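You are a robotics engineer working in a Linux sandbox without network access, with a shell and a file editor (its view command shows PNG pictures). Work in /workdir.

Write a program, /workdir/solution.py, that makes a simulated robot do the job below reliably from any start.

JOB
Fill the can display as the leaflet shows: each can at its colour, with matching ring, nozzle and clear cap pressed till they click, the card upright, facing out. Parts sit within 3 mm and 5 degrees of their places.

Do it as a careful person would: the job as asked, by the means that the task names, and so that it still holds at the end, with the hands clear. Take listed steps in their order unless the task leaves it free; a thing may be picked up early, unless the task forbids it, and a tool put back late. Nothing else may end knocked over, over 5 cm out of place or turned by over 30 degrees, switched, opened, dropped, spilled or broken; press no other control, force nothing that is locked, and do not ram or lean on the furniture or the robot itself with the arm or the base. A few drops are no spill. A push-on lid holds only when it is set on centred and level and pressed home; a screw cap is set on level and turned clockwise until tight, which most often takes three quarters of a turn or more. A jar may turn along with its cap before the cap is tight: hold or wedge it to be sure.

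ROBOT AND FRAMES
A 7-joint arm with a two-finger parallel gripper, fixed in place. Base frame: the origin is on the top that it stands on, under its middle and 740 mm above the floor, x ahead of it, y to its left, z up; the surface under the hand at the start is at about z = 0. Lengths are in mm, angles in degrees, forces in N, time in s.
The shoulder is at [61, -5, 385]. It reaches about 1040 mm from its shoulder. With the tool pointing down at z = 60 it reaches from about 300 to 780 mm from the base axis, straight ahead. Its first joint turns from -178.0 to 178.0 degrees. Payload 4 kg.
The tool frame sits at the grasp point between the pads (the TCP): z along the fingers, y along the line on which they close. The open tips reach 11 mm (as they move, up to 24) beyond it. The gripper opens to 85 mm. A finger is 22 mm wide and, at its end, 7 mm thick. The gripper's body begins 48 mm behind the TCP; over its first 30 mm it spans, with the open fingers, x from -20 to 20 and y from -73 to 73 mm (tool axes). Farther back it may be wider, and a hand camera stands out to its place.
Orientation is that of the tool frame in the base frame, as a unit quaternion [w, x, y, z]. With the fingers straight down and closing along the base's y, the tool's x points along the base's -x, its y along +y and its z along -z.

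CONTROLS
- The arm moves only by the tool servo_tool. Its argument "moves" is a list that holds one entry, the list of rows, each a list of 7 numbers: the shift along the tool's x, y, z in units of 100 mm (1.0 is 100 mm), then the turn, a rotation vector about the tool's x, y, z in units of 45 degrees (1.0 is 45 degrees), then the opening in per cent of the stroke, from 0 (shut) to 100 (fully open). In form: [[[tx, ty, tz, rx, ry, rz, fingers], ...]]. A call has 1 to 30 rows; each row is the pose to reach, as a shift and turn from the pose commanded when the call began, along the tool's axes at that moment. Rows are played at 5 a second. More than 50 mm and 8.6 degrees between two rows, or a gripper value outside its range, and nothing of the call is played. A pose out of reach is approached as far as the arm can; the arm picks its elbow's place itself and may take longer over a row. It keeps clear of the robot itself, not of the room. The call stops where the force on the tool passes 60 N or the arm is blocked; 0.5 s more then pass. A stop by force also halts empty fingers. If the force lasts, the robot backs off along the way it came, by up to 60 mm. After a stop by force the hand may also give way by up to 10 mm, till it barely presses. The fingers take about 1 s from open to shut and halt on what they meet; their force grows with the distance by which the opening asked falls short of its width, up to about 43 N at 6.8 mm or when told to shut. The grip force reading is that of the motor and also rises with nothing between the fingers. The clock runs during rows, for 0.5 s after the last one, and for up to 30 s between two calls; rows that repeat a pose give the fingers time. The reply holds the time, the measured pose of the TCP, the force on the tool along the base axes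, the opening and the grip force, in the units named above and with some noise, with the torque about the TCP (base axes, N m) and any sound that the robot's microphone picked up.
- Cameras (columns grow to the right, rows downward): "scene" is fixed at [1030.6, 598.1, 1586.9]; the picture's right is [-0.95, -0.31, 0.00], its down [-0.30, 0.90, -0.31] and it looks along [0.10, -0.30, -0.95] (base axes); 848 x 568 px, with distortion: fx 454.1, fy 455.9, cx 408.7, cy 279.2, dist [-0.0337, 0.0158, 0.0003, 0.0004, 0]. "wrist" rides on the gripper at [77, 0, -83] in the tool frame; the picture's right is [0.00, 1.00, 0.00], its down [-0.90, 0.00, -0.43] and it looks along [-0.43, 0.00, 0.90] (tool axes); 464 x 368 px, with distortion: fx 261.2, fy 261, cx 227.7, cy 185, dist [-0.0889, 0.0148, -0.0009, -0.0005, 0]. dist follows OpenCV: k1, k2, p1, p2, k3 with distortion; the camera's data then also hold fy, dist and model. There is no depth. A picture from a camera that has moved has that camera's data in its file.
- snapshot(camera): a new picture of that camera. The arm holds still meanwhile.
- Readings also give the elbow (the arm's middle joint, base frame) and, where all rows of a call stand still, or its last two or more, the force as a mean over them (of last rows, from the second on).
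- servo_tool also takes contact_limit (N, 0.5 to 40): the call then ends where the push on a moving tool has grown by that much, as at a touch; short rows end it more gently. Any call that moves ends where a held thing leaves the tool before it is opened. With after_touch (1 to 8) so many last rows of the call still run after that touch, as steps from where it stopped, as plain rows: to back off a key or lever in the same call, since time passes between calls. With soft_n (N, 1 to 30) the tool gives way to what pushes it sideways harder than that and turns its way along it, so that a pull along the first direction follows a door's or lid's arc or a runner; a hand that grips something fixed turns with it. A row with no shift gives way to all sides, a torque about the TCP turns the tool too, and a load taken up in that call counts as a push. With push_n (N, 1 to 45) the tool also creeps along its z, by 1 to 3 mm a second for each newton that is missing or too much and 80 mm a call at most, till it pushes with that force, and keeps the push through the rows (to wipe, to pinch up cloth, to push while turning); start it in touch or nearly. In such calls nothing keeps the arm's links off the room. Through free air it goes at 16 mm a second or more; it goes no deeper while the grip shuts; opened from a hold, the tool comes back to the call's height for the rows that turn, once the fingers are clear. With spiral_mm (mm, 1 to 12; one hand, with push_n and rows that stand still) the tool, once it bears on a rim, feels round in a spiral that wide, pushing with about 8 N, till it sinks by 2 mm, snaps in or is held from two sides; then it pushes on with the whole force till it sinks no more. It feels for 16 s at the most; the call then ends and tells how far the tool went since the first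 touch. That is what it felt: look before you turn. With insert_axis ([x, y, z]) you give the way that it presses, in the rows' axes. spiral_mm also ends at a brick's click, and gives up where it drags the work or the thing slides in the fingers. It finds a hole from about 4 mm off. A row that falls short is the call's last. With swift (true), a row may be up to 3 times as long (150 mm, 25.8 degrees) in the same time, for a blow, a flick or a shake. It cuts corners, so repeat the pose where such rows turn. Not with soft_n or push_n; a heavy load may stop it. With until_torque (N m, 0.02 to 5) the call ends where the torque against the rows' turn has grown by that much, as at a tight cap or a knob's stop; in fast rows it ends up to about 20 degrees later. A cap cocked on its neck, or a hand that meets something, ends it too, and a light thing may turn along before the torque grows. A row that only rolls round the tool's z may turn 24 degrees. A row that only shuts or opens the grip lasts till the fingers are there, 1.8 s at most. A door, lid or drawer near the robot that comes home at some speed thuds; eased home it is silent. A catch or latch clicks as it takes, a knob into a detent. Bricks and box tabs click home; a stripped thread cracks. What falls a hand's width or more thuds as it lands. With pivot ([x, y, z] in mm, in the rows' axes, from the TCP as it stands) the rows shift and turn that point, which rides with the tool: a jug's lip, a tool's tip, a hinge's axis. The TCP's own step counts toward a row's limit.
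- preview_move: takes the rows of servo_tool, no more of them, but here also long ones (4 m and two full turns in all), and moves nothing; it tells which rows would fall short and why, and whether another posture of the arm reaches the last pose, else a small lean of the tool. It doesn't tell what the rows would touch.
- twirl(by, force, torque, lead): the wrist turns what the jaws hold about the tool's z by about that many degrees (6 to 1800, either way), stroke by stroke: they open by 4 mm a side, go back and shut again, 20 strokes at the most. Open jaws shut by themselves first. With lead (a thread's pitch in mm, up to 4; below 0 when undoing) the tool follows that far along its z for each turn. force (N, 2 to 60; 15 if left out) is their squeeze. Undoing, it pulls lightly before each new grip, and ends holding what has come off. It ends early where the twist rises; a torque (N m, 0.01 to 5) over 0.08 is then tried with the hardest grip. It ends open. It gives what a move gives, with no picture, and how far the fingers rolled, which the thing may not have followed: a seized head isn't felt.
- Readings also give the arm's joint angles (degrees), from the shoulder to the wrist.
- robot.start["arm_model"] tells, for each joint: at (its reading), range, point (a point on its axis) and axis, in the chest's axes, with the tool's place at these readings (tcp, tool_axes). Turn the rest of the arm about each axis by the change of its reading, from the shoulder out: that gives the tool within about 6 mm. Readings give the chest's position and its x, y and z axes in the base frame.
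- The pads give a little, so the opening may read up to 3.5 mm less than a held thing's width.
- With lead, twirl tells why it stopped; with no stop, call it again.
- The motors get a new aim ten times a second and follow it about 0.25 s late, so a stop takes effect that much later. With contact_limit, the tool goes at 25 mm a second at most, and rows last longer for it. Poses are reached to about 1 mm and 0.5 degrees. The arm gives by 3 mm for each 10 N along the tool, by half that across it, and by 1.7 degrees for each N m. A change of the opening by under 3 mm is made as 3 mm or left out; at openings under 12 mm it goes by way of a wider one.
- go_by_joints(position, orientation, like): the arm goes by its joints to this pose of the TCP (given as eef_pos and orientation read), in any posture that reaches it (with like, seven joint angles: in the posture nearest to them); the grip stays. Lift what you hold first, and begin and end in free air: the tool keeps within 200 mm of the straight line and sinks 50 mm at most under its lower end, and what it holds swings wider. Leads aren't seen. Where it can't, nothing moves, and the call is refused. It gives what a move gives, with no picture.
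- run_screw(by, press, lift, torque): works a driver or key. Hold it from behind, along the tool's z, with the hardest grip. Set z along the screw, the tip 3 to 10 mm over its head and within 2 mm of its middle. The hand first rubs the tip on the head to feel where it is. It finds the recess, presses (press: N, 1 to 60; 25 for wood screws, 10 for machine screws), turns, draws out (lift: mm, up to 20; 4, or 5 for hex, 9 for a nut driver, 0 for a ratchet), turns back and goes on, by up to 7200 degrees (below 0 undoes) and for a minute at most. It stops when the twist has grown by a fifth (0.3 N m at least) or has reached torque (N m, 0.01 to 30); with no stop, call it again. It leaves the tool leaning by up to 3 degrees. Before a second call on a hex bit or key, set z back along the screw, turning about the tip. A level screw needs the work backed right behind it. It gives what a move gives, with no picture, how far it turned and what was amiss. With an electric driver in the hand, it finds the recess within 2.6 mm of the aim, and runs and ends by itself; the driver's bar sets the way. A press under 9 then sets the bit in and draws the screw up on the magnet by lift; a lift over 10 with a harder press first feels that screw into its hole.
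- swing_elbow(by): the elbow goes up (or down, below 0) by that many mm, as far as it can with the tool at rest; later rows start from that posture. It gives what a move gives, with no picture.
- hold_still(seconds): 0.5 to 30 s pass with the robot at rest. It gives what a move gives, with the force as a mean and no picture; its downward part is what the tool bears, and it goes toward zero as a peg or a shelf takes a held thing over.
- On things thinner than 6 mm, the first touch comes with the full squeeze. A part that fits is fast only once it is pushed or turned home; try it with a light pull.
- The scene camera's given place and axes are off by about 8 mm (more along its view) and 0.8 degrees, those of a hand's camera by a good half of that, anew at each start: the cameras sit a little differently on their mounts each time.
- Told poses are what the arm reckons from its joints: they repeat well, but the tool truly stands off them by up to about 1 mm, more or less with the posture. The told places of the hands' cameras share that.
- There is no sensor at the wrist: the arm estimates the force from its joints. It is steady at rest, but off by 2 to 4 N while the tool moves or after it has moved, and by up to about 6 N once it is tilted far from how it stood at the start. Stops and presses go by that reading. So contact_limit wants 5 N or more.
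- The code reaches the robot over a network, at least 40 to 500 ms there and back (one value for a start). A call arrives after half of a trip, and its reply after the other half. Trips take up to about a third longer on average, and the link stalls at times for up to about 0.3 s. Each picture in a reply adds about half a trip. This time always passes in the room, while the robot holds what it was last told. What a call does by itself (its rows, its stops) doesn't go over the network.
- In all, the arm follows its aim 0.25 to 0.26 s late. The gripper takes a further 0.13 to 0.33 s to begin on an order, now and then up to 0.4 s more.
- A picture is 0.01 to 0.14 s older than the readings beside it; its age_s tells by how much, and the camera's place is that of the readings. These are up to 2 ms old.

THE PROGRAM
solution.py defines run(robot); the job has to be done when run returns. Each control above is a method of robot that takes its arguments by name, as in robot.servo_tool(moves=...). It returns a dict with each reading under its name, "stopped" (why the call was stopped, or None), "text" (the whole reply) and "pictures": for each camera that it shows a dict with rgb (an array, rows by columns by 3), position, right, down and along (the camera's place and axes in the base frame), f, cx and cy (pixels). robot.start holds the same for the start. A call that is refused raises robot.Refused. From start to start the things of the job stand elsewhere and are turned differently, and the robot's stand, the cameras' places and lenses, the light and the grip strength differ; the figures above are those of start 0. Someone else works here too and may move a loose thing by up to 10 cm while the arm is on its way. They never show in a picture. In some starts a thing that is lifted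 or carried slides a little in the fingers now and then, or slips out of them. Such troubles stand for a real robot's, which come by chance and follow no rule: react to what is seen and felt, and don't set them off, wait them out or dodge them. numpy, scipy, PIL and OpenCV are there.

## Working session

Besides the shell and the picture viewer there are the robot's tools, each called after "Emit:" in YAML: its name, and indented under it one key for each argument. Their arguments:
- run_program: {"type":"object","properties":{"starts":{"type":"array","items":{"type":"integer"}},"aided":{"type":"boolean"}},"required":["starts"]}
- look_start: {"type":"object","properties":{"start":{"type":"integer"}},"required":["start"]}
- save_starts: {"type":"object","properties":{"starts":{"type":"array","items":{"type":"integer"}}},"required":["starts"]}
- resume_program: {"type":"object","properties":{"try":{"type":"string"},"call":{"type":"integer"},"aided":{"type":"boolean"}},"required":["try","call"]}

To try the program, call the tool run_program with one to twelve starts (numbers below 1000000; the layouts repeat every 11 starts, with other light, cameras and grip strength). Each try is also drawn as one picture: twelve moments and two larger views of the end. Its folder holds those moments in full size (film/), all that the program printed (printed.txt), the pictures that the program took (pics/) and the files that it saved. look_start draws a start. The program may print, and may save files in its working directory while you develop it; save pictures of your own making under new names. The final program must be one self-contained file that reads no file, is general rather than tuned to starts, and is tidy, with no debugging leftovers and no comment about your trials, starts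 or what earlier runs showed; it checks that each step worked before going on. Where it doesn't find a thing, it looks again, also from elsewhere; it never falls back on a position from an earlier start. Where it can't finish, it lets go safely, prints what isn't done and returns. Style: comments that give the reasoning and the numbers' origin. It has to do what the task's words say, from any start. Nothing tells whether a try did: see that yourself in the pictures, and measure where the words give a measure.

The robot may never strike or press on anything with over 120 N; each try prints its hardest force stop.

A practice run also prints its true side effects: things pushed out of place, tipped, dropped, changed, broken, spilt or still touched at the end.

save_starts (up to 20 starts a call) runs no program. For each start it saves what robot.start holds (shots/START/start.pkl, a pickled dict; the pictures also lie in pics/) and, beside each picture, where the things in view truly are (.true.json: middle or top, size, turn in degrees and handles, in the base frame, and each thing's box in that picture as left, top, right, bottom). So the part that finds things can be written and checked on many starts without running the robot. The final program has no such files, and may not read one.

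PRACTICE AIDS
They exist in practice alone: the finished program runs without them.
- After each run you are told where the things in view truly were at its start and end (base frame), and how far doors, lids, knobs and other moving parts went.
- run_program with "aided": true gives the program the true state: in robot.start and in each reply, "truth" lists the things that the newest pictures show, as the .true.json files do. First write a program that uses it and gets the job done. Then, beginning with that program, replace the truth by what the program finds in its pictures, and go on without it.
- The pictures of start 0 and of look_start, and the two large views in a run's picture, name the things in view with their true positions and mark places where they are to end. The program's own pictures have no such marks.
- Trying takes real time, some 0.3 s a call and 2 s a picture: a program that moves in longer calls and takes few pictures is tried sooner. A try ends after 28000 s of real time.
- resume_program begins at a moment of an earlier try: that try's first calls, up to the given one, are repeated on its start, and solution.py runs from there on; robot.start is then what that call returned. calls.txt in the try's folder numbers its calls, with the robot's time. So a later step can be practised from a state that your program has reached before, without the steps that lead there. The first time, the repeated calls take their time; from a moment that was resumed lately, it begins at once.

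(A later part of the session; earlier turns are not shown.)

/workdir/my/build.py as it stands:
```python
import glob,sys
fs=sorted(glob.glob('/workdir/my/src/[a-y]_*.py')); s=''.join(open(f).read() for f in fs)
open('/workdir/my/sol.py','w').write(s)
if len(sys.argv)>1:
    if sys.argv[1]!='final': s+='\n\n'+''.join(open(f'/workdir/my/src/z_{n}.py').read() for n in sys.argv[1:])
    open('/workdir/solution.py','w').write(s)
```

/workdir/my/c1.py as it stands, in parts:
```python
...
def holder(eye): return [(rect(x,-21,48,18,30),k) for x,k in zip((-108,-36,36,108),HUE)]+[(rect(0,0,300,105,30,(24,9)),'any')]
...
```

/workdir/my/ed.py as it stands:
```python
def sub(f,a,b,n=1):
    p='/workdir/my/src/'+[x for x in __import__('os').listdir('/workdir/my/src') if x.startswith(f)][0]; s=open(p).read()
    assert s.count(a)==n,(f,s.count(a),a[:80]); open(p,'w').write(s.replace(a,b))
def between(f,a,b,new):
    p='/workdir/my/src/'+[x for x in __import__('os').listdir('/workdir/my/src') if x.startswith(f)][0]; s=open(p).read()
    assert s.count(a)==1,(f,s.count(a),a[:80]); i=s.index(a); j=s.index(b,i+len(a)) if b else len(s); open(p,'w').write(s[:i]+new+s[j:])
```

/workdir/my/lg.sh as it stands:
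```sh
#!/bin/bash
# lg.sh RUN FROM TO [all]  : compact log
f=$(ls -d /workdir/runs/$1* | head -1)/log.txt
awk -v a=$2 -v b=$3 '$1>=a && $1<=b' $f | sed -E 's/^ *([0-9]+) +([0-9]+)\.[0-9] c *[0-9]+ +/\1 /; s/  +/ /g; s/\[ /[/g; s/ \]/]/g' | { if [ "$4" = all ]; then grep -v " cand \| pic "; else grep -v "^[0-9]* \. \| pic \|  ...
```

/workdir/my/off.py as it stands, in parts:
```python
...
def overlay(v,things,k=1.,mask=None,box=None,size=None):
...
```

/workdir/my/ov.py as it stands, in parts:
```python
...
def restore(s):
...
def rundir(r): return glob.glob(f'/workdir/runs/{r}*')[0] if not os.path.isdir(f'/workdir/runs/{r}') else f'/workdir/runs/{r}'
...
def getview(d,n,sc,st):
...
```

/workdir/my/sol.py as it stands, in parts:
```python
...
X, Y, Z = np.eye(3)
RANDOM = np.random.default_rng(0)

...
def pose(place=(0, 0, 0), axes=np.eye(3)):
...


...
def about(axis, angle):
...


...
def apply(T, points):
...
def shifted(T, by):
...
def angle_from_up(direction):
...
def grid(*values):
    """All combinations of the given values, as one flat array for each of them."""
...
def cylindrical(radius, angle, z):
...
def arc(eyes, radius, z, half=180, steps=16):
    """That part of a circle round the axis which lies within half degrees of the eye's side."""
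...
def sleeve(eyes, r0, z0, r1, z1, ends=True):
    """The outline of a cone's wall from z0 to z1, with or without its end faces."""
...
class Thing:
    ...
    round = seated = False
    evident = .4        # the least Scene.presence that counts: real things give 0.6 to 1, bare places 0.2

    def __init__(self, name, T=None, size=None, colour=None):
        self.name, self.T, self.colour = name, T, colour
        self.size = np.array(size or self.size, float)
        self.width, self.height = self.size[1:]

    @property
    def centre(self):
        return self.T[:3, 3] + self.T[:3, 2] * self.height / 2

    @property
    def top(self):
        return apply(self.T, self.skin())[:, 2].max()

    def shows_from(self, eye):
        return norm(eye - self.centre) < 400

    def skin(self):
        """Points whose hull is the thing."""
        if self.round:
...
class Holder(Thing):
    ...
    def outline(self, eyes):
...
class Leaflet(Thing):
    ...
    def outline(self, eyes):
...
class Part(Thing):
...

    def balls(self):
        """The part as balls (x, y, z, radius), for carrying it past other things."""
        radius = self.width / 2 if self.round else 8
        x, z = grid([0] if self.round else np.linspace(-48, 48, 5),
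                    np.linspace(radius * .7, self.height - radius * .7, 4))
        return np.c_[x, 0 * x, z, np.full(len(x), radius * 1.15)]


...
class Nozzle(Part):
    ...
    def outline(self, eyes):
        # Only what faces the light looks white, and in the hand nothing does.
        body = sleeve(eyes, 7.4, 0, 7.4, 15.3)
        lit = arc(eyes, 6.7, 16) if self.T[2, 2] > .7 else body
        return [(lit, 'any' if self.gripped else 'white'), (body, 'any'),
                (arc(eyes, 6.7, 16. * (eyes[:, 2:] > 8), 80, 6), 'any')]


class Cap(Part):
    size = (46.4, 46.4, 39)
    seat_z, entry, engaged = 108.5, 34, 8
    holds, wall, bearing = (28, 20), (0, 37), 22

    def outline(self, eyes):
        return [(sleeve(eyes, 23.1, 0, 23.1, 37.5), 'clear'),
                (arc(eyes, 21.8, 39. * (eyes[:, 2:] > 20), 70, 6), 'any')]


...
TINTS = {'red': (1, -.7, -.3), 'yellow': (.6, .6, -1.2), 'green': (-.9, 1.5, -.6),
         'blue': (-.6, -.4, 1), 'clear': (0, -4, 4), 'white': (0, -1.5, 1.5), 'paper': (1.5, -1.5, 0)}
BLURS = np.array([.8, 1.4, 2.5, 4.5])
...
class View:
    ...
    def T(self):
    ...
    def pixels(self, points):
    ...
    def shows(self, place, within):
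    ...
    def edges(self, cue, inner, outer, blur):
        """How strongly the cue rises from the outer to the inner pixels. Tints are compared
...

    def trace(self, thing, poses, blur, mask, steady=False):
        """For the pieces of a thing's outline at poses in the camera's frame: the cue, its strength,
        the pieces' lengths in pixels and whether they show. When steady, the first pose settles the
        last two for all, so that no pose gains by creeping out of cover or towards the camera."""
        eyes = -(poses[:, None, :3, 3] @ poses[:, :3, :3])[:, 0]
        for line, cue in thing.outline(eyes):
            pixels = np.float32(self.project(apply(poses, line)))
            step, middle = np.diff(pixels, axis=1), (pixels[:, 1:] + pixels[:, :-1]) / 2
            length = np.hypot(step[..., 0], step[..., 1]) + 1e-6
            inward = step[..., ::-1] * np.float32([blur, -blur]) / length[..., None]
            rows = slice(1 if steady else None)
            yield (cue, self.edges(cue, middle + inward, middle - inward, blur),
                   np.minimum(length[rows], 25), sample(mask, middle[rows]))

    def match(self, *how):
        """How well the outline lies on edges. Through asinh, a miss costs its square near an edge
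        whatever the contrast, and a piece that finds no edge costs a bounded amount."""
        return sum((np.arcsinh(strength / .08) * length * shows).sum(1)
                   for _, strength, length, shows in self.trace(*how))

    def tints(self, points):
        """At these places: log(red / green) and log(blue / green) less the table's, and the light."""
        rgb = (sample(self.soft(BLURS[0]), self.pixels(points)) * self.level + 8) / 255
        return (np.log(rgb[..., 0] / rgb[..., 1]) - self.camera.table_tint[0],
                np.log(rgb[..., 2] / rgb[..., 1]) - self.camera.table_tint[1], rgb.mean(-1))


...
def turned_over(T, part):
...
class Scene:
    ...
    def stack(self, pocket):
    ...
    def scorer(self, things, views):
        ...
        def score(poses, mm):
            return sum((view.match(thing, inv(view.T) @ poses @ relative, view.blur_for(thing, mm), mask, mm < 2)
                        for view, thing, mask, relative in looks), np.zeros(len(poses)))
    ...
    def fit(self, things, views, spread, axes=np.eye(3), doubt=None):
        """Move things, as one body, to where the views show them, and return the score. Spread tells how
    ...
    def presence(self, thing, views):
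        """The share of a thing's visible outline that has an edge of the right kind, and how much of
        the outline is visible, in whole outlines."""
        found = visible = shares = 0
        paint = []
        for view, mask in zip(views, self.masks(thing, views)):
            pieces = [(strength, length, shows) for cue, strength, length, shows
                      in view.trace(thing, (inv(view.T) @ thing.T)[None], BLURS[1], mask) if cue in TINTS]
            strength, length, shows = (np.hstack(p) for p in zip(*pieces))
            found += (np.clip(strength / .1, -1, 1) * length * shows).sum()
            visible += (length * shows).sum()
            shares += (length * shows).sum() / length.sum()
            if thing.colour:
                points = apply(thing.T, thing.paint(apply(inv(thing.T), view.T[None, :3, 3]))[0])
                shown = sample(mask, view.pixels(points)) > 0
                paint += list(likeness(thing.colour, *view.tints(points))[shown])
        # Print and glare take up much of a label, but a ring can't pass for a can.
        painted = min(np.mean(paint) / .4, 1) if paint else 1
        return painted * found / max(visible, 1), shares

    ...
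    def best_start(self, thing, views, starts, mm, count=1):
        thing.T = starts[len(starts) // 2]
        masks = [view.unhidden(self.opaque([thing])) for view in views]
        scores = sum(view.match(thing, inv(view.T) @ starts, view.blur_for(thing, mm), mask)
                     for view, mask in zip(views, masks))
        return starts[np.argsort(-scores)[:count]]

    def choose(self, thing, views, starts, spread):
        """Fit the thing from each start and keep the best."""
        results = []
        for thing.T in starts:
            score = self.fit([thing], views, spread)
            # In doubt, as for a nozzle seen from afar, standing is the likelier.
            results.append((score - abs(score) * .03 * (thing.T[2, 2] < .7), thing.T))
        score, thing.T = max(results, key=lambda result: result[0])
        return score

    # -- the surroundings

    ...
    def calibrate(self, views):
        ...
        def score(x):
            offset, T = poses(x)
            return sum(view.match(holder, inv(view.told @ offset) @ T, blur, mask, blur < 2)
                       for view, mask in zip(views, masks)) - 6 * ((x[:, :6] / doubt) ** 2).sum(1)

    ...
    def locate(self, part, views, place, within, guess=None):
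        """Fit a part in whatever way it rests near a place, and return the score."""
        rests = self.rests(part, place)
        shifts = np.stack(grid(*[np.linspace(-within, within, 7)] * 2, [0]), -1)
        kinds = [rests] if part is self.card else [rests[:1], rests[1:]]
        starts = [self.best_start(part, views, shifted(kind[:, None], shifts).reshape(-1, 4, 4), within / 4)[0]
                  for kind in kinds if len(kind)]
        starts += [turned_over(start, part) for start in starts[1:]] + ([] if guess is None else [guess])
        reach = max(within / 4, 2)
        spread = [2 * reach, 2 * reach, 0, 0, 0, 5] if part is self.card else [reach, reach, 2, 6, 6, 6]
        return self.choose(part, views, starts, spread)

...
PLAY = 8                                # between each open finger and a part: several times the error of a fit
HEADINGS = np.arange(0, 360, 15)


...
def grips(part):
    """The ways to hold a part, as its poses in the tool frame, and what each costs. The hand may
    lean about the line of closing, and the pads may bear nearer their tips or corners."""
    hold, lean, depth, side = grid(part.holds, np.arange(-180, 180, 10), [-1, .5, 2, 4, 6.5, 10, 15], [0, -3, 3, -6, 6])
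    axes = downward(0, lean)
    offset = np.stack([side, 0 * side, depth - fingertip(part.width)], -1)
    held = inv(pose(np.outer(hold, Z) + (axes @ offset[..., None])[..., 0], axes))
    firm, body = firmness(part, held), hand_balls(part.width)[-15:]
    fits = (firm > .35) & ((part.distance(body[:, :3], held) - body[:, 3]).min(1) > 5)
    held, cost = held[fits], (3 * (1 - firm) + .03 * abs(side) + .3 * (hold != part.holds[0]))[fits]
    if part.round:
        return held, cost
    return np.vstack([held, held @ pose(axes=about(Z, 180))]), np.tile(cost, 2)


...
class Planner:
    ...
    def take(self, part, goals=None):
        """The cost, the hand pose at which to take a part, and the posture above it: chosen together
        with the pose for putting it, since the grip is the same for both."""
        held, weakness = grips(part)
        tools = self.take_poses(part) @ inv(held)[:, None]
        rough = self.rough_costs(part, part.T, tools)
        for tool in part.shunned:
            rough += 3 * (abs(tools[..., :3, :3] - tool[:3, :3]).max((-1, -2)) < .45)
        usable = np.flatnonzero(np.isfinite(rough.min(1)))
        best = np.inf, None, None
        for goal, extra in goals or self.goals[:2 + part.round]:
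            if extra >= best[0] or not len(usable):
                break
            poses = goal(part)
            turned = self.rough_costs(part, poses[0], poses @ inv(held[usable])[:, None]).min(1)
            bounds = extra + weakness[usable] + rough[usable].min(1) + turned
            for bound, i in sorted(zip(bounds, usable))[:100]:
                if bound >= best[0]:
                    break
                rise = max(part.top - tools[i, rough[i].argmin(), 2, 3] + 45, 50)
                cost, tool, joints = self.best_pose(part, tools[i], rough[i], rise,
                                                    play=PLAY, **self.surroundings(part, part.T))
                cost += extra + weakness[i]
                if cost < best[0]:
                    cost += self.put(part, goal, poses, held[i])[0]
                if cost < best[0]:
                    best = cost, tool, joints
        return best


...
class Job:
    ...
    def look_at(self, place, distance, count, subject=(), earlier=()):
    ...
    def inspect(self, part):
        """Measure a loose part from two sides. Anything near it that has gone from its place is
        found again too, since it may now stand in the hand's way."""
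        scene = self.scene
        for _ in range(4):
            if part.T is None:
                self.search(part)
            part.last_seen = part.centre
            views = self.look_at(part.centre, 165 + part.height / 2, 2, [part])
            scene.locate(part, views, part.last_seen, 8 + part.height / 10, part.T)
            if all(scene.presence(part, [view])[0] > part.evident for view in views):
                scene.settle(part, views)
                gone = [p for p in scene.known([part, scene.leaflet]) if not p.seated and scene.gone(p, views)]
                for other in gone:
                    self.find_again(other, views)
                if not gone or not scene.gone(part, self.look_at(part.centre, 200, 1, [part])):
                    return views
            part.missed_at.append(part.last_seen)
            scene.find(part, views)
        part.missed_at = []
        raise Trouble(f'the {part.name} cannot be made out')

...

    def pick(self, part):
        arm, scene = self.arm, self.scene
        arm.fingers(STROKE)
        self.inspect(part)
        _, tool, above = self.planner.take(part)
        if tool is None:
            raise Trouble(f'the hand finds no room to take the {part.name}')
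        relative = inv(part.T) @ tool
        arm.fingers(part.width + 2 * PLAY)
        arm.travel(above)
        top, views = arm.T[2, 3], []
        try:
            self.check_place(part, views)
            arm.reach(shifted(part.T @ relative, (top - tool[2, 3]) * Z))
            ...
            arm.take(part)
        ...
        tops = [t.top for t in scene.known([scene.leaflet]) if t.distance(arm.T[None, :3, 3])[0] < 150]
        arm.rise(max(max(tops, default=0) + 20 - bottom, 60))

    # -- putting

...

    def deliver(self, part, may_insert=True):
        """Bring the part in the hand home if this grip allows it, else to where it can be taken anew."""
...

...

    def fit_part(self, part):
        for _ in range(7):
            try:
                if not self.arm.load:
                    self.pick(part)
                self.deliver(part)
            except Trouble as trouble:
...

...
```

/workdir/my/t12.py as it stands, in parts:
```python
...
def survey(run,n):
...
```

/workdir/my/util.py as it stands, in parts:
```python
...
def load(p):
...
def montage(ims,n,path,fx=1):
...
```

```bash
cd /workdir/my; python - <<'E'
from t12 import *
sc,vs=survey('015_start5',17); n=sc.parts[8]; ims=[]
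pickle.dump((sc,vs),open('sv.pkl','wb'))
for c in ([323,135,7.],[422,197,16.]):
    n.T=pose(np.array(c)-8*Z); k=0
    for v in sorted(vs,key=lambda v:norm(v.T[:3,3]-c)):
        if v.shows(n.centre,700) and k<6:
            k+=1; a=v.pixels(n.centre[None])[0]; h=22*261/norm(v.T[:3,3]-c)
            im=overlay(v,[],115/h,None,tuple(a-h),(230,230)); cv2.putText(im,'%.0f'%norm(v.T[:3,3]-c),(5,20),0,.7,(255,255,0),2); ims.append(im)
    ims+=[ims[0]*0]*(6-k)
montage(ims,6,'a.png')
E
```

```text
(no output)
```

View /workdir/my/a.png

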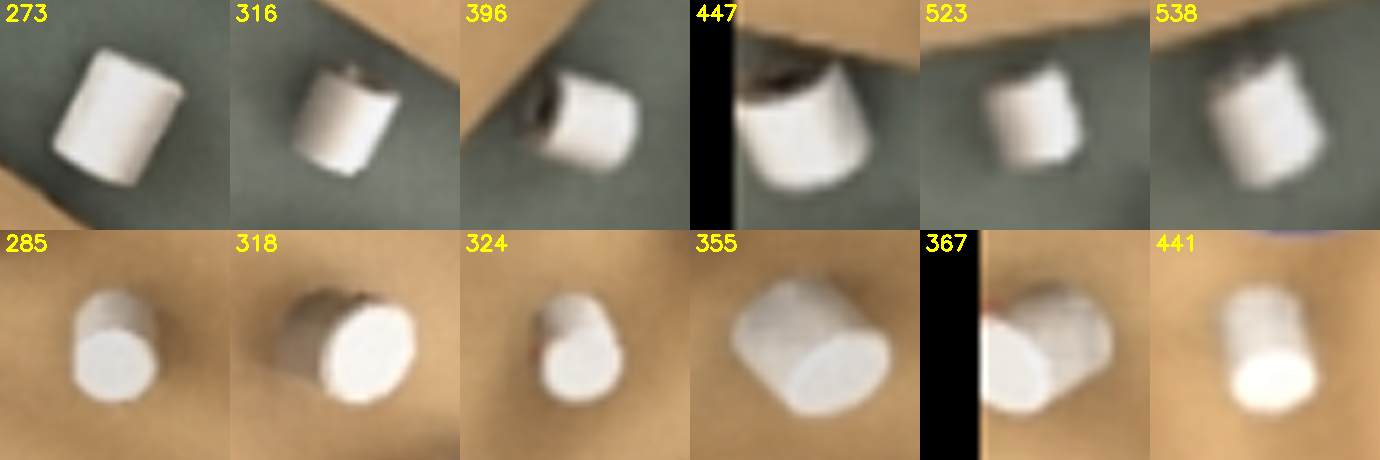

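```bash
cd /workdir/my; cat > t13.py <<'E'
from t12 import *
def shading(sc,part,views):
    angle,z=grid(np.radians(np.arange(0,360,20)),[4,12])
    points=np.vstack([cylindrical(7.4,angle,z),cylindrical(3.7,angle,16*(z>8))])
    normals=np.vstack([cylindrical(1,angle,0),cylindrical(0,angle,np.sign(z-8))])
    hollow=normals[:,2]<0
    points,normals=apply(part.T,points),normals@part.T[:3,:3].T
    expected=(.65+.35*normals[:,2])*np.where(hollow,.4,1)
    miss=[]
    for view in views:
        sight=view.T[:3,3]-part.centre
        facing=np.maximum(normals@sight/norm(sight)-.25,0)
        light=view.tints(points)[2]
        light=light/light[facing>0].max(); 
        miss.append(np.average((light-expected/expected[facing>0].max())**2,weights=facing))
    return np.mean(miss)**.5
def test(sc,vs,c):
    n=sc.parts[8]; c=np.array(c,float); near=sorted([v for v in vs if v.shows(c,900)],key=lambda v:norm(v.T[:3,3]-c))[:2]
    rests=sc.rests(n,c); shifts=np.stack(grid(*[np.linspace(-6,6,7)]*2,[0]),-1)
    st=[sc.best_start(n,near,shifted(k[:,None],shifts).reshape(-1,4,4),1.5)[0] for k in (rests[:1],rests[1:])]
    st=[st[0],turned_over(st[0],n)]+[st[1]@pose(8*Z)@pose(axes=about(X,a))@pose(-8*Z) for a in (0,90,180,270)]
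    out=[]
    for n.T in st:
        s=sc.fit([n],near,[2,2,2,6,6,6]); out.append('t%3.0f y%4.0f s%3.0f m%.2f'%(angle_from_up(n.T[:3,2]),np.degrees(np.arctan2(n.T[1,2],n.T[0,2])),s,shading(sc,n,near)))
    print([round(norm(v.T[:3,3]-c)) for v in near],' | '.join(out))
if __name__=='__main__':
    sc,vs=pickle.load(open('sv.pkl','rb'))
    for c in ([323,135,7.],[422,197,16.],[526,331,16],[501,296,16]): test(sc,vs,c); test(sc,vs[:8],c)
    d=rundir('014_start0'); S=pickle.load(open(d+'/states.pkl','rb'))
    for ns,c in (((273,275),(374,413,16)),((285,287),(374,413,16)),((297,299),(374,413,16)),((347,349),(500,415,16)),((371,373),(188,543,8))):
        st=S[ns[1]]; sc=restore(st); 
        for p in sc.parts[8:12]: p.T=None
        test(sc,[getview(d,n,sc,st) for n in ns],c)
E
python t13.py
```

```text
[273, 316] t 27 y -21 s426 m0.17 | t159 y 174 s485 m0.39 | t 89 y  57 s561 m0.14 | t112 y -33 s512 m0.26 | t 90 y-123 s563 m0.13 | t 70 y 147 s516 m0.18
[447, 523] t 16 y  28 s204 m0.09 | t165 y-123 s211 m0.15 | t 97 y  55 s232 m0.17 | t 87 y -23 s241 m0.22 | t 83 y-124 s232 m0.10 | t 93 y 153 s243 m0.42
[285, 318] t  4 y-136 s600 m0.07 | t174 y -64 s651 m0.39 | t 95 y  72 s620 m0.27 | t 94 y -22 s590 m0.12 | t 83 y-105 s625 m0.09 | t 85 y 156 s589 m0.13
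[367, 441] t 10 y -11 s294 m0.11 | t172 y-174 s364 m0.32 | t 89 y -31 s319 m0.16 | t 81 y-125 s272 m0.10 | t 89 y 149 s321 m0.48 | t108 y  34 s269 m0.13
[310, 394] t  7 y -83 s421 m0.06 | t176 y 107 s495 m0.36 | t 84 y  62 s465 m0.25 | t104 y -53 s477 m0.06 | t103 y -90 s471 m0.12 | t 76 y 127 s474 m0.06
[486, 520] t 14 y -91 s265 m0.12 | t172 y  61 s314 m0.21 | t 92 y -64 s313 m0.18 | t 98 y-155 s293 m0.14 | t 87 y 116 s313 m0.42 | t 83 y  26 s293 m0.13
[304, 362] t  5 y -74 s433 m0.07 | t177 y 127 s517 m0.36 | t 93 y-121 s501 m0.10 | t 82 y 142 s496 m0.08 | t 86 y  59 s504 m0.26 | t100 y -40 s495 m0.08
[468, 511] t 10 y -83 s268 m0.12 | t174 y  88 s321 m0.20 | t 88 y 119 s321 m0.41 | t 88 y  28 s298 m0.12 | t 92 y -61 s320 m0.17 | t 92 y-152 s299 m0.12
[167, 167] t  4 y-171 s912 m0.05 | t179 y -50 s966 m0.39 | t 89 y 178 s892 m0.12 | t 87 y  83 s846 m0.13 | t 89 y  -2 s907 m0.23 | t 94 y-100 s837 m0.11
[167, 167] t  3 y 100 s835 m0.06 | t173 y -77 s836 m0.39 | t 92 y -37 s796 m0.21 | t 87 y-135 s750 m0.12 | t 90 y 146 s799 m0.12 | t 93 y  45 s747 m0.15
[166, 167] t  5 y  96 s837 m0.06 | t155 y-118 s863 m0.32 | t 90 y -41 s782 m0.18 | t 79 y-125 s737 m0.14 | t 87 y 144 s793 m0.13 | t 97 y  51 s740 m0.16Traceback (most recent call last):
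  File "/workdir/my/t13.py", line 33, in <module>
    test(sc,[getview(d,n,sc,st) for n in ns],c)
             ~~~~~~~^^^^^^^^^^^
  File "/workdir/my/ov.py", line 14, in getview
    v=mkview(sc.camera,picfile(d,n),st['opening']); v.n=n
                       ~~~~~~~^^^^^
  File "/workdir/my/ov.py", line 12, in picfile
    return fs[-len(ns):][ns.index(n)]
                         ~~~~~~~~^^^
ValueError: 347 is not in list
```

```bash
cd /workdir/my; python - <<'E'
from ed import *
between('b','''        # Only what faces the light''','class Cap','''        # In the shadow of the shut hand it does not look white.
        body = sleeve(eyes, 7.4, 0, 7.4, 15.3)
        return [(body, 'any' if self.gripped else 'white'), (body, 'any'),
                (arc(eyes, 6.7, 16. * (eyes[:, 2:] > 8), 80, 6), 'any')]

    def marks(self, eyes):
        # Of a standing one only the top is sure to catch the light.
        return [(arc(eyes, 6.7, 16), 'white')] if self.T[2, 2] > .7 else super().marks(eyes)

    def shading(self):
        """Places on it, their normals and how bright they should be: the more so the more they face
        up, but for the hollow underside."""
        angle, z = grid(np.radians(HEADINGS), [4, 12])
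        points = np.vstack([cylindrical(7.4, angle, z), cylindrical(3.7, angle, 16 * (z > 8))])
        own = np.vstack([cylindrical(1, angle, 0), cylindrical(0, angle, np.sign(z - 8))])
        normals = own @ self.T[:3, :3].T
        return apply(self.T, points), normals, (.65 + .35 * normals[:, 2]) * np.where(own[:, 2] < 0, .4, 1)


''')
sub('b','''    def shows_from(self, eye):
        return norm(eye - self.centre) < 400
''','''    def marks(self, eyes):
        """Those lines of its outline that tell it from other things."""
        return [(line, cue) for line, cue in self.outline(eyes) if cue in TINTS]

    def shows_from(self, eye):
        return norm(eye - self.centre) < 400
''')
sub('g',"HEADINGS = np.arange(0, 360, 15)\n","")
sub('a',"RANDOM = ","HEADINGS = np.arange(0, 360, 15)\nRANDOM = ")
sub('d','''    def trace(self, thing, poses, blur, mask, steady=False):
        """For the pieces of a thing's outline at poses in the camera's frame: the cue, its strength,
        the pieces' lengths in pixels and whether they show. When steady, the first pose settles the
        last two for all, so that no pose gains by creeping out of cover or towards the camera."""''','''    def trace(self, outline, poses, blur, mask, steady=False):
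        """For the pieces of an outline at poses in the camera's frame: the strength of their cue, their
        lengths in pixels and whether they show. When steady, the first pose settles the last two
        for all, so that no pose gains by creeping out of cover or towards the camera."""''')
sub('d','for line, cue in thing.outline(eyes):','for line, cue in outline(eyes):')
sub('d','yield (cue, self.edges(','yield (self.edges(')
sub('d','for _, strength, length, shows in self.trace(*how))','for strength, length, shows in self.trace(*how))')
sub('d','''    def tints(self, points):''','''    def shading_miss(self, points, normals, expected):
        """By what share of their brightest, in the mean, the places in view are lit otherwise than expected."""
        sight = self.T[:3, 3] - points[0]
        facing, light = np.maximum(normals @ sight / norm(sight) - .25, 0), self.tints(points)[2]
        misses = light / light[facing > 0].max() - expected / expected[facing > 0].max()
        return np.average(misses ** 2, weights=facing) ** .5

    def tints(self, points):''')
sub('e','view.match(thing, inv(view.T) @ poses @ relative,','view.match(thing.outline, inv(view.T) @ poses @ relative,')
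sub('e','view.match(thing, inv(view.T) @ starts,','view.match(thing.outline, inv(view.T) @ starts,')
sub('e','view.match(holder, ','view.match(holder.outline, ')
between('e','''            pieces = [(strength''','''            strength, length, shows = (np''','''            pieces = view.trace(thing.marks, (inv(view.T) @ thing.T)[None], BLURS[1], mask)
''')
between('e','''            score = self.fit([thing], views, spread)''','''        score, thing.T = max(''','''            score = self.fit([thing], views, spread)
            # In doubt, standing is the likelier. A nozzle's outline is much the same any way up.
            doubt = .03 * (thing.T[2, 2] < .7)
            if isinstance(thing, Nozzle):
                doubt += np.mean([view.shading_miss(*thing.shading()) for view in views])
            results.append((score - abs(score) * doubt, thing.T))
''')
sub('e','''        starts += [turned_over(start, part) for start in starts[1:]] + ([] if guess is None else [guess])
''','''        if part.round:
            starts += [turned_over(start, part) for start in starts[guess is None:]]
        starts += [] if guess is None else [guess]
''')
sub('g','''        for goal, extra in goals or self.goals[:2 + part.round]:''','''        for goal, extra in goals or self.goals[part.toppled:2 + part.round]:''')
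sub('b','''    def balls(self):''','''    @property
    def toppled(self):
        """Such a part is stood up first: that shows which way up it is, and allows a firm grip."""
        return bool(self.snaps and self.T[2, 2] < .7)

    def balls(self):''')
sub('h','''                    self.pick(part)
                self.deliver(part)''','''                    may_insert = self.pick(part)
                self.deliver(part, may_insert)''')
sub('h','''    def fit_part(self, part):
''','''    def fit_part(self, part):
        may_insert = True
''')
sub('h','def deliver(self, part, may_insert=True):','def deliver(self, part, may_insert):')
sub('h','''    def pick(self, part):
''','''    def pick(self, part):
        """Take a part and lift it. Tell whether it may go straight to its place."""
''')
sub('h','relative = inv(part.T) @ tool\n','relative, toppled = inv(part.T) @ tool, part.toppled\n')
sub('h','''bottom, 60))
''','''bottom, 60))
        return not toppled
''')
sub('h','''            scene.locate(part, views, part.last_seen, 8 + part.height / 10, part.T)
''','''            scene.locate(part, views, part.last_seen, 8 + part.height / 10, part.T)
            if part.toppled:
                views += self.look_at(part.centre, 165 + part.height / 2, 2, [part], views)
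                scene.locate(part, views, part.centre, 8, part.T)
''')
E
python t7.py 17 015_start0 015_start5 015_start1 015_start7; python t7.py 8 008_start2 008_start3 008_start10 008_start9
```

```text
015_start5 14 24 [] [] [('nozzle', [323.0, 135.0, 7.0], 90), ('cap', [244.0, 146.0, 19.0], 0)]
015_start0 15 27 [] ['cap [-0.5  1.7 -1. ] dt6 dy0', 'cap [-1.   2.3 -1.1] dt6 dy0'] [('nozzle', [373.0, 413.0, 16.0], 0), ('cap', [245.0, 375.0, 20.0], 0)]
015_start1 14 24 [] ['green can [-1.3  1.6  1.6] dt-7 dy0'] [('nozzle', [363.0, 167.0, 16.0], 0), ('cap', [275.0, 98.0, 19.0], 0)]
015_start7 14 24 [] ['cap [ 0.8 -2.   2.4] dt9 dy0'] [('nozzle', [204.0, 618.0, 16.0], 0), ('cap', [119.0, 641.0, 19.0], 0)]
008_start2 11 17 [] ['yellow ring [-0.6 -0.4 -0.7] dt8 dy0', 'nozzle [ 1.3 -1.9  5.1] dt5 dy0', 'cap [ 0.2  0.5 -2.9] dt-5 dy0'] [('nozzle', [388.0, 138.0, 16.0], 0), ('cap', [243.0, 86.0, 20.0], 0)]
008_start3 11 17 [] ['red can [ 1.8  3.  -0.5] dt0 dy0', 'yellow can [ 1.8  2.6 -0.5] dt0 dy0', 'red ring [0.3 1.9 0.4] dt8 dy0', 'yellow ring [-4.2  4.4  3.7] dt30 dy0', 'blue ring [ 0.9  1.  -1.5] dt10 dy0'] [('nozzle', [174.0, 329.0, 16.0], 0), ('cap', [160.0, 203.0, 19.0], 0)]
008_start9 9 15 [] ['cap [ 0.5  0.1 -1.9] dt-6 dy0', 'green ring [ 0.8 -0.5  0.6] dt-5 dy0', 'blue ring [ 0.6 -1.2 -6. ] dt-22 dy0'] [('nozzle', [280.0, 204.0, 16.0], 0), ('cap', [219.0, 173.0, 20.0], 9)]
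008_start10 11 17 ['yellow can'] ['yellow can MISSING', 'red ring [ 0.4 -0.8 -2. ] dt16 dy0', 'cap [-0.   0.  -0.6] dt7 dy0', 'cap [ 0.6  0.5 -1.3] dt7 dy0', 'blue ring [ 0.4 -0.9 -2.1] dt14 dy0'] [('nozzle', [661.0, 281.0, 16.0], 0), ('cap', [529.0, 333.0, 20.0], 0)]
```

```bash
cd /workdir/my; python - <<'E'
from ed import *
sub('e','for start in starts[guess is None:]]','for start in starts[guess is None or not isinstance(part, Nozzle):]]')
E
python dry.py 5; python build.py debug
```

```text
5 calls 370 pics 135 sim 848 cpu 12 [ycan L30 h-195 g85 L30 g15] [nnoz L20 h-124 g10 L20 g18 SETDOWN] [nnoz L40 h-70 g17 L50 g17 SETDOWN] [ccar L30 h-42 g23 L30 g63 SETDOWN] [ccar L0 h-146 g69 L3 g5] 
 
```

Emit:
run_program:
  starts: [0,5,1,7]
  aided: true

```text
start 0: the program ran to its end; ended at 620 s after 331 calls; force stops 0; side effects: cd nozzle3 is still touched; picture: runs/016_start0/film.png
truly, at the start (base frame, mm): can display holder middle [505.0, 114.0, 15.0], turned -30.0 degrees; red pocket can middle [406.0, -227.0, 71.0], turned 144.0 degrees; yellow pocket can middle [510.0, -186.0, 71.0], turned -177.0 degrees; green pocket can middle [414.0, -133.0, 71.0], turned -153.0 degrees; blue pocket can middle [551.0, -112.0, 71.0], turned -168.0 degrees; display card middle [603.0, -178.0, 41.0], turned 83.0 degrees; red colour ring middle [538.0, 316.0, 14.0], turned 101.0 degrees; spray nozzle middle [605.0, 412.0, 16.0], turned 90.0 degrees; clear overcap middle [619.0, 516.0, 28.0], turned 80.0 degrees; yellow colour ring middle [366.0, 293.0, 6.0], turned 81.0 degrees; spray nozzle middle [528.0, 412.0, 16.0], turned 90.0 degrees; clear overcap middle [534.0, 460.0, 28.0], turned 177.0 degrees; green colour ring middle [653.0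, 432.0, 11.0], turned -86.0 degrees; spray nozzle middle [500.0, 415.0, 16.0], turned 170.0 degrees; clear overcap middle [384.0, 565.0, 20.0], turned 106.0 degrees; blue colour ring middle [464.0, 327.0, 14.0], turned 139.0 degrees
truly, at the end (base frame, mm): can display holder middle [505.0, 114.0, 15.0], turned -30.0 degrees; red pocket can middle [421.0, 184.0, 70.0], turned -160.0 degrees; yellow pocket can middle [483.0, 148.0, 71.0], turned -157.0 degrees; green pocket can middle [545.0, 112.0, 71.0], turned -114.0 degrees; blue pocket can middle [608.0, 75.0, 71.0], turned -133.0 degrees; display card middle [603.0, -178.0, 41.0], turned 83.0 degrees; red colour ring middle [421.0, 184.0, 118.0], turned 92.0 degrees; spray nozzle middle [605.0, 412.0, 16.0], turned 90.0 degrees; clear overcap middle [619.0, 516.0, 28.0], turned 80.0 degrees; yellow colour ring middle [483.0, 148.0, 118.0], turned 17.0 degrees; spray nozzle middle [528.0, 412.0, 16.0], turned 90.0 degrees; clear overcap middle [534.0, 460.0, 28.0], turned 177.0 degrees; green colour ring middle [545.0, 112.0, 118.0], turned 116.0 degrees; spray nozzle middle [500.0, 415.0, 16.0], turned 169.0 degrees; clear overcap middle [384.0, 565.0, 20.0], turned 106.0 degrees; blue colour ring middle [608.0, 75.0, 118.0], turned 112.0 degrees
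the hand fell short of its place; trying again
the hand finds no room to put the nozzle; trying again
the hand finds no room to put the nozzle; trying again
the hand finds no room to put the nozzle; trying again
^^^^
  File "solution.py", line 1708, in fit_part
    self.deliver(part, may_insert)
    ~~~~~~~~~~~~^^^^^^^^^^^^^^^^^^
  File "solution.py", line 1800, in g
    try: r=f(self,*a,**k)
           ~^^^^^^^^^^^^^
  File "solution.py", line 1603, in deliver
    home, tool, above = self.planner.bring(part, arm.grip, may_insert)
                        ~~~~~~~~~~~~~~~~~~^^^^^^^^^^^^^^^^^^^^^^^^^^^^
  File "solution.py", line 1804, in g
    if _D.troubles>=_MAXT: raise RuntimeError('too many troubles')
                           ^^^^^^^^^^^^^^^^^^^^^^^^^^^^^^^^^^^^^^^
RuntimeError: too many troubles

start 5: the program ran to its end; ended at 1047 s after 436 calls; force stops 0; side effects: none; picture: runs/016_start5/film.png
truly, at the start (base frame, mm): can display holder middle [622.0, 51.0, 15.0], turned -8.0 degrees; red pocket can middle [819.0, -224.0, 71.0], turned 79.0 degrees; yellow pocket can middle [889.0, -304.0, 63.0], turned 169.0 degrees; green pocket can middle [741.0, -165.0, 71.0], turned 121.0 degrees; blue pocket can middle [790.0, -103.0, 71.0], turned 162.0 degrees; display card middle [896.0, -50.0, 41.0], turned 138.0 degrees; red colour ring middle [511.0, 221.0, 14.0], turned 17.0 degrees; spray nozzle middle [526.0, 331.0, 16.0], turned 135.0 degrees; clear overcap middle [432.0, 407.0, 26.0], turned -29.0 degrees; yellow colour ring middle [383.0, 117.0, 14.0], turned 27.0 degrees; spray nozzle middle [501.0, 296.0, 16.0], turned -47.0 degrees; clear overcap middle [296.0, 313.0, 20.0], turned -146.0 degrees; green colour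 ring middle [628.0, 283.0, 10.0], turned 45.0 degrees; spray nozzle middle [422.0, 197.0, 16.0], turned 162.0 degrees; clear overcap middle [363.0, 257.0, 28.0], turned 49.0 degrees; blue colour ring middle [448.0, 151.0, 14.0], turned -83.0 degrees
truly, at the end (base frame, mm): can display holder middle [622.0, 51.0, 15.0], turned -8.0 degrees; red pocket can middle [819.0, -225.0, 71.0], turned 79.0 degrees; yellow pocket can middle [889.0, -304.0, 63.0], turned 169.0 degrees; green pocket can middle [661.0, 63.0, 71.0], turned 135.0 degrees; blue pocket can middle [790.0, -103.0, 71.0], turned 162.0 degrees; display card middle [896.0, -50.0, 41.0], turned 138.0 degrees; red colour ring middle [511.0, 221.0, 14.0], turned 17.0 degrees; spray nozzle middle [526.0, 331.0, 16.0], turned 135.0 degrees; clear overcap middle [432.0, 407.0, 26.0], turned -29.0 degrees; yellow colour ring middle [383.0, 117.0, 14.0], turned 27.0 degrees; spray nozzle middle [501.0, 296.0, 16.0], turned -47.0 degrees; clear overcap middle [296.0, 313.0, 20.0], turned -146.0 degrees; green colour ring middle [628.0, 283.0, 10.0], turned 45.0 degrees; spray nozzle middle [422.0, 197.0, 16.0], turned 162.0 degrees; clear overcap middle [363.0, 257.0, 28.0], turned 49.0 degrees; blue colour ring middle [448.0, 151.0, 14.0], turned -83.0 degrees
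the blue can is nowhere to be seen; trying again
the blue can is nowhere to be seen; trying again
the blue can is nowhere to be seen; trying again
the blue can is nowhere to be seen; trying again
it_part
    may_insert = self.pick(part)
  File "solution.py", line 1800, in g
    try: r=f(self,*a,**k)
           ~^^^^^^^^^^^^^
  File "solution.py", line 1533, in pick
    self.inspect(part)
    ~~~~~~~~~~~~^^^^^^
  File "solution.py", line 1800, in g
    try: r=f(self,*a,**k)
           ~^^^^^^^^^^^^^
  File "solution.py", line 1490, in inspect
    self.search(part)
    ~~~~~~~~~~~^^^^^^
  File "solution.py", line 1804, in g
    if _D.troubles>=_MAXT: raise RuntimeError('too many troubles')
                           ^^^^^^^^^^^^^^^^^^^^^^^^^^^^^^^^^^^^^^^
RuntimeError: too many troubles

start 1: the program ran to its end; ended at 1271 s after 487 calls; force stops 0; side effects: none; picture: runs/016_start1/film.png
truly, at the start (base frame, mm): can display holder middle [682.0, 90.0, 15.0], turned 124.0 degrees; red pocket can middle [806.0, -217.0, 71.0], turned -42.0 degrees; yellow pocket can middle [874.0, -147.0, 71.0], turned -116.0 degrees; green pocket can middle [656.0, -76.0, 22.0], turned -136.0 degrees; blue pocket can middle [787.0, -94.0, 71.0], turned -129.0 degrees; display card middle [909.0, -89.0, 41.0], turned 135.0 degrees; red colour ring middle [506.0, 250.0, 14.0], turned 57.0 degrees; spray nozzle middle [526.0, 330.0, 16.0], turned 135.0 degrees; clear overcap middle [467.0, 406.0, 28.0], turned 160.0 degrees; yellow colour ring middle [415.0, 88.0, 14.0], turned 93.0 degrees; spray nozzle middle [471.0, 276.0, 16.0], turned 135.0 degrees; clear overcap middle [407.0, 346.0, 28.0], turned -92.0 degrees; green colour ring middle [571.0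, 285.0, 14.0], turned 135.0 degrees; spray nozzle middle [417.0, 222.0, 16.0], turned 135.0 degrees; clear overcap middle [298.0, 317.0, 20.0], turned -173.0 degrees; blue colour ring middle [455.0, 196.0, 14.0], turned -60.0 degrees
truly, at the end (base frame, mm): can display holder middle [682.0, 90.0, 15.0], turned 124.0 degrees; red pocket can middle [806.0, -217.0, 71.0], turned -42.0 degrees; yellow pocket can middle [874.0, -147.0, 71.0], turned -116.0 degrees; green pocket can middle [647.0, 109.0, 71.0], turned 69.0 degrees; blue pocket can middle [787.0, -94.0, 71.0], turned -129.0 degrees; display card middle [909.0, -89.0, 41.0], turned 135.0 degrees; red colour ring middle [506.0, 250.0, 14.0], turned 57.0 degrees; spray nozzle middle [526.0, 330.0, 16.0], turned 135.0 degrees; clear overcap middle [467.0, 406.0, 28.0], turned 160.0 degrees; yellow colour ring middle [415.0, 88.0, 14.0], turned 93.0 degrees; spray nozzle middle [471.0, 276.0, 16.0], turned 135.0 degrees; clear overcap middle [407.0, 346.0, 28.0], turned -92.0 degrees; green colour ring middle [571.0, 285.0, 14.0], turned 135.0 degrees; spray nozzle middle [417.0, 222.0, 16.0], turned 135.0 degrees; clear overcap middle [298.0, 317.0, 20.0], turned -173.0 degrees; blue colour ring middle [455.0, 196.0, 14.0], turned -60.0 degrees
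the blue can is nowhere to be seen; trying again
the blue can is nowhere to be seen; trying again
the blue can is nowhere to be seen; trying again
the blue can is nowhere to be seen; trying again
it_part
    may_insert = self.pick(part)
  File "solution.py", line 1800, in g
    try: r=f(self,*a,**k)
           ~^^^^^^^^^^^^^
  File "solution.py", line 1533, in pick
    self.inspect(part)
    ~~~~~~~~~~~~^^^^^^
  File "solution.py", line 1800, in g
    try: r=f(self,*a,**k)
           ~^^^^^^^^^^^^^
  File "solution.py", line 1490, in inspect
    self.search(part)
    ~~~~~~~~~~~^^^^^^
  File "solution.py", line 1804, in g
    if _D.troubles>=_MAXT: raise RuntimeError('too many troubles')
                           ^^^^^^^^^^^^^^^^^^^^^^^^^^^^^^^^^^^^^^^
RuntimeError: too many troubles

start 7: the program ran to its end; ended at 273 s after 116 calls; force stops 0; side effects: none; picture: runs/016_start7/film.png
truly, at the start (base frame, mm): can display holder middle [384.0, 344.0, 15.0], turned 71.0 degrees; red pocket can middle [281.0, -119.0, 22.0], turned -179.0 degrees; yellow pocket can middle [363.0, -72.0, 63.0], turned 46.0 degrees; green pocket can middle [267.0, 132.0, 71.0], turned 137.0 degrees; blue pocket can middle [392.0, 132.0, 71.0], turned 112.0 degrees; display card middle [441.0, 49.0, 41.0], turned 87.0 degrees; red colour ring middle [364.0, 550.0, 14.0], turned -74.0 degrees; spray nozzle middle [456.0, 612.0, 16.0], turned 90.0 degrees; clear overcap middle [415.0, 759.0, 20.0], turned 4.0 degrees; yellow colour ring middle [225.0, 548.0, 14.0], turned 90.0 degrees; spray nozzle middle [369.0, 617.0, 16.0], turned 145.0 degrees; clear overcap middle [456.0, 693.0, 28.0], turned 5.0 degrees; green colour ring middle [456.0, 548.0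, 14.0], turned 90.0 degrees; spray nozzle middle [302.0, 612.0, 16.0], turned 90.0 degrees; clear overcap middle [254.0, 676.0, 28.0], turned -45.0 degrees; blue colour ring middle [302.0, 548.0, 14.0], turned 90.0 degrees
truly, at the end (base frame, mm): can display holder middle [384.0, 344.0, 15.0], turned 71.0 degrees; red pocket can middle [-130.0, 601.0, 23.0], turned 107.0 degrees; yellow pocket can middle [363.0, -72.0, 63.0], turned 46.0 degrees; green pocket can middle [378.0, 384.0, 71.0], turned 160.0 degrees; blue pocket can middle [392.0, 132.0, 71.0], turned 112.0 degrees; display card middle [441.0, 49.0, 41.0], turned 87.0 degrees; red colour ring middle [364.0, 550.0, 14.0], turned -74.0 degrees; spray nozzle middle [456.0, 612.0, 16.0], turned 90.0 degrees; clear overcap middle [415.0, 759.0, 20.0], turned 4.0 degrees; yellow colour ring middle [225.0, 548.0, 14.0], turned 90.0 degrees; spray nozzle middle [369.0, 617.0, 16.0], turned 145.0 degrees; clear overcap middle [456.0, 693.0, 28.0], turned 5.0 degrees; green colour ring middle [456.0, 548.0, 14.0], turned 90.0 degrees; spray nozzle middle [302.0, 612.0, 16.0], turned 90.0 degrees; clear overcap middle [254.0, 676.0, 28.0], turned -45.0 degrees; blue colour ring middle [302.0, 548.0, 14.0], turned 90.0 degrees
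the arm did not get through (None); trying again
the arm did not get through (None); trying again
the arm did not get through (None); trying again
the arm did not get through (None); trying again

  File "solution.py", line 1841, in _fit_part
    log('#### PART',p.name,p.pocket); _fp(j,p)
                                      ~~~^^^^^
  File "solution.py", line 1707, in fit_part
    may_insert = self.pick(part)
  File "solution.py", line 1800, in g
    try: r=f(self,*a,**k)
           ~^^^^^^^^^^^^^
  File "solution.py", line 1533, in pick
    self.inspect(part)
    ~~~~~~~~~~~~^^^^^^
  File "solution.py", line 1804, in g
    if _D.troubles>=_MAXT: raise RuntimeError('too many troubles')
                           ^^^^^^^^^^^^^^^^^^^^^^^^^^^^^^^^^^^^^^^
RuntimeError: too many troubles
```

```bash
cd /workdir/my; n=$(grep -m1 "PART nozzle" ../runs/016_start0/log.txt | awk '{print $1}'); W=170 ./lg.sh 016_start0 $((n+8)) 331 all | grep -v "> \|display" | head -90
```

```text
300 . go_by [373.3 412.6 84.9] F [1. -1.6 -0.1] op 30.8 g 0.2 q [52 52 -1 92 2 37 -4] 
301 place nozzle [374.1 412.7 16.] t0 y-1 ERR [-125.9 -2.3 0.] tilt 0/0 pres 1.00 1.00
302 . servo 3 [373.4 412.6 85.] F [1.1 -1.8 -0.2] op 30.8 g 0.1 q 
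303 . servo 15 T [373.7 412.5 34.6] F [-0. 0.1 2.6] op 30.8 g 0.1 q 
304 place nozzle [374.2 412.6 16.] t0 y-1 ERR [-125.8 -2.4 0.] tilt 0/0 pres 1.00 1.00
305 . servo 3 [373.8 412.6 34.7] F [-0. 0.1 2.7] op 30.8 g 0.0 q 
306 . servo 2 [373.8 412.6 34.7] F [-0. 0.1 2.7] op 14.8 g 42.9 q 
306 took [0.2 0. 26.7] pitch 180.0
307 . servo 4 [374. 412.6 94.7] F [-0.3 -1.9 -0.5] op 14.8 g 43.1 q 
307 bring True [421. 185.6 152.7] lean0 head-150 q [27. 29. 0. 111. -0. 40. 2.]
308 . go_by [375.6 411. 144.5] F [1.5 -1.1 -1.9] op 14.8 g 42.4 q [52 45 -1 91 1 44 -4] 
309 . go_by [420.5 184.8 205.5] F [0.4 0.7 -0.3] op 14.8 g 42.6 q [27 29 0 111 0 41 2] 
310 gripfit [-0. 0.] p0 s247 | [0.1 13.7] p-0 s269 | [10. 13.2] p-0 s336 | [9.8 12.8] p1 s331
310 grip [0.2 -0. 26.7] pitch 180.0 nozzle [420.9 185.3 187.1] t0 y-150 ERR [-79.1 -229.7 171.1] tilt 0/0
311 . servo 4 [420.9 185.6 165.4] F [-0. -0.5 1.5] op 14.8 g 42.7 q 
312 gripfit [0. 0.] p0 s286 | [-0. -0.3] p0 s288 | [7.7 9.8] p-0 s423 | [0.3 -0.7] p1 s288
312 grip [-7.5 -0. 16.9] pitch 180.0 nozzle [414.3 182. 156.5] t0 y-150 ERR [-85.7 -233. 140.5] tilt 0/0
313 . servo 3 [428.4 189.8 160.2] F [-3.4 -3.1 10.7] op 14.8 g 42.3 q 
314 . servo 3 [428.9 189.6 159.6] F [-4.8 -3.7 19.6] op 14.8 g 42.8 q 
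315 . servo 3 [428.5 189.7 155.2] F [-2.5 -2.9 21.6] op 14.8 g 42.6 q 
316 . servo 7 T [430.5 191.6 151.6] F [-0.5 -1.6 3.2] op 14.8 g 42.4 q stopped in row 3: the force on the tool changed by as much as was asked; the commanded pose now lie
317 . servo 3 [430.4 191.5 151.6] F [-0.1 -1.3 2.5] op 14.8 g 42.5 q 
318 . servo 3 [430.4 191.1 151.5] F [-0.3 -0.4 7.2] op 14.8 g 42.6 q 
319 . servo 3 [430.3 190.7 151.4] F [0.2 -0.2 10.8] op 14.8 g 42.3 q 
320 . servo 3 [430.2 190.4 151.2] F [-0.1 0.5 16.5] op 14.8 g 42.6 q 
321 . servo 3 [430.2 190.2 151.2] F [0.1 0.8 20.6] op 14.8 g 43.2 q 
322 . servo 3 [430.3 190.1 151.1] F [0.7 0.8 24.2] op 14.8 g 42.8 q 
323 . servo 3 [430.5 189.8 151.] F [0.9 1.3 29.6] op 14.8 g 42.8 q 
324 . servo 3 [430.7 191.3 151.6] F [-0.4 -1.9 3.7] op 14.8 g 42.9 q 
324 pressed False
325 . servo 3 [430.6 191. 154.8] F [-0.2 -1.3 -0.4] op 14.8 g 42.3 q 
326 . servo 3 [427.7 190. 155.7] F [0.1 -0.9 0.] op 14.8 g 43.1 q 
327 . servo 3 [427.7 190. 155.6] F [0.1 -0.9 0.] op 14.8 g 42.9 q 
328 gripfit [0. 0.] p0 s409 | [0. 9.2] p0 s573 | [5. 6.] p0 s605 | [6.8 2.5] p-7 s603
328 grip [-7.5 -0. 7.7] pitch 180.0 nozzle [421. 186.4 156.2] t0 y-150 ERR [-79. -228.6 140.2] tilt 0/0
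329 . servo 3 [430.3 190.4 151.5] F [-0.6 -1.1 10.9] op 14.8 g 42.1 q 
330 . servo 3 [430.1 190.1 151.3] F [0.8 -0.2 20.7] op 14.8 g 42.8 q 
331 . servo 3 [430.4 190.4 151.2] F [1.4 -0.8 29.9] op 14.8 g 42.9 q 
331 !! TROUBLE the hand fell short of its place
331 !! TROUBLE the hand finds no room to put the nozzle
331 !! TROUBLE the hand finds no room to put the nozzle
331 !! TROUBLE the hand finds no room to put the nozzle
331 !! TROUBLE the hand finds no room to put the nozzle
331 Traceback (most recent call last):
331 END
```

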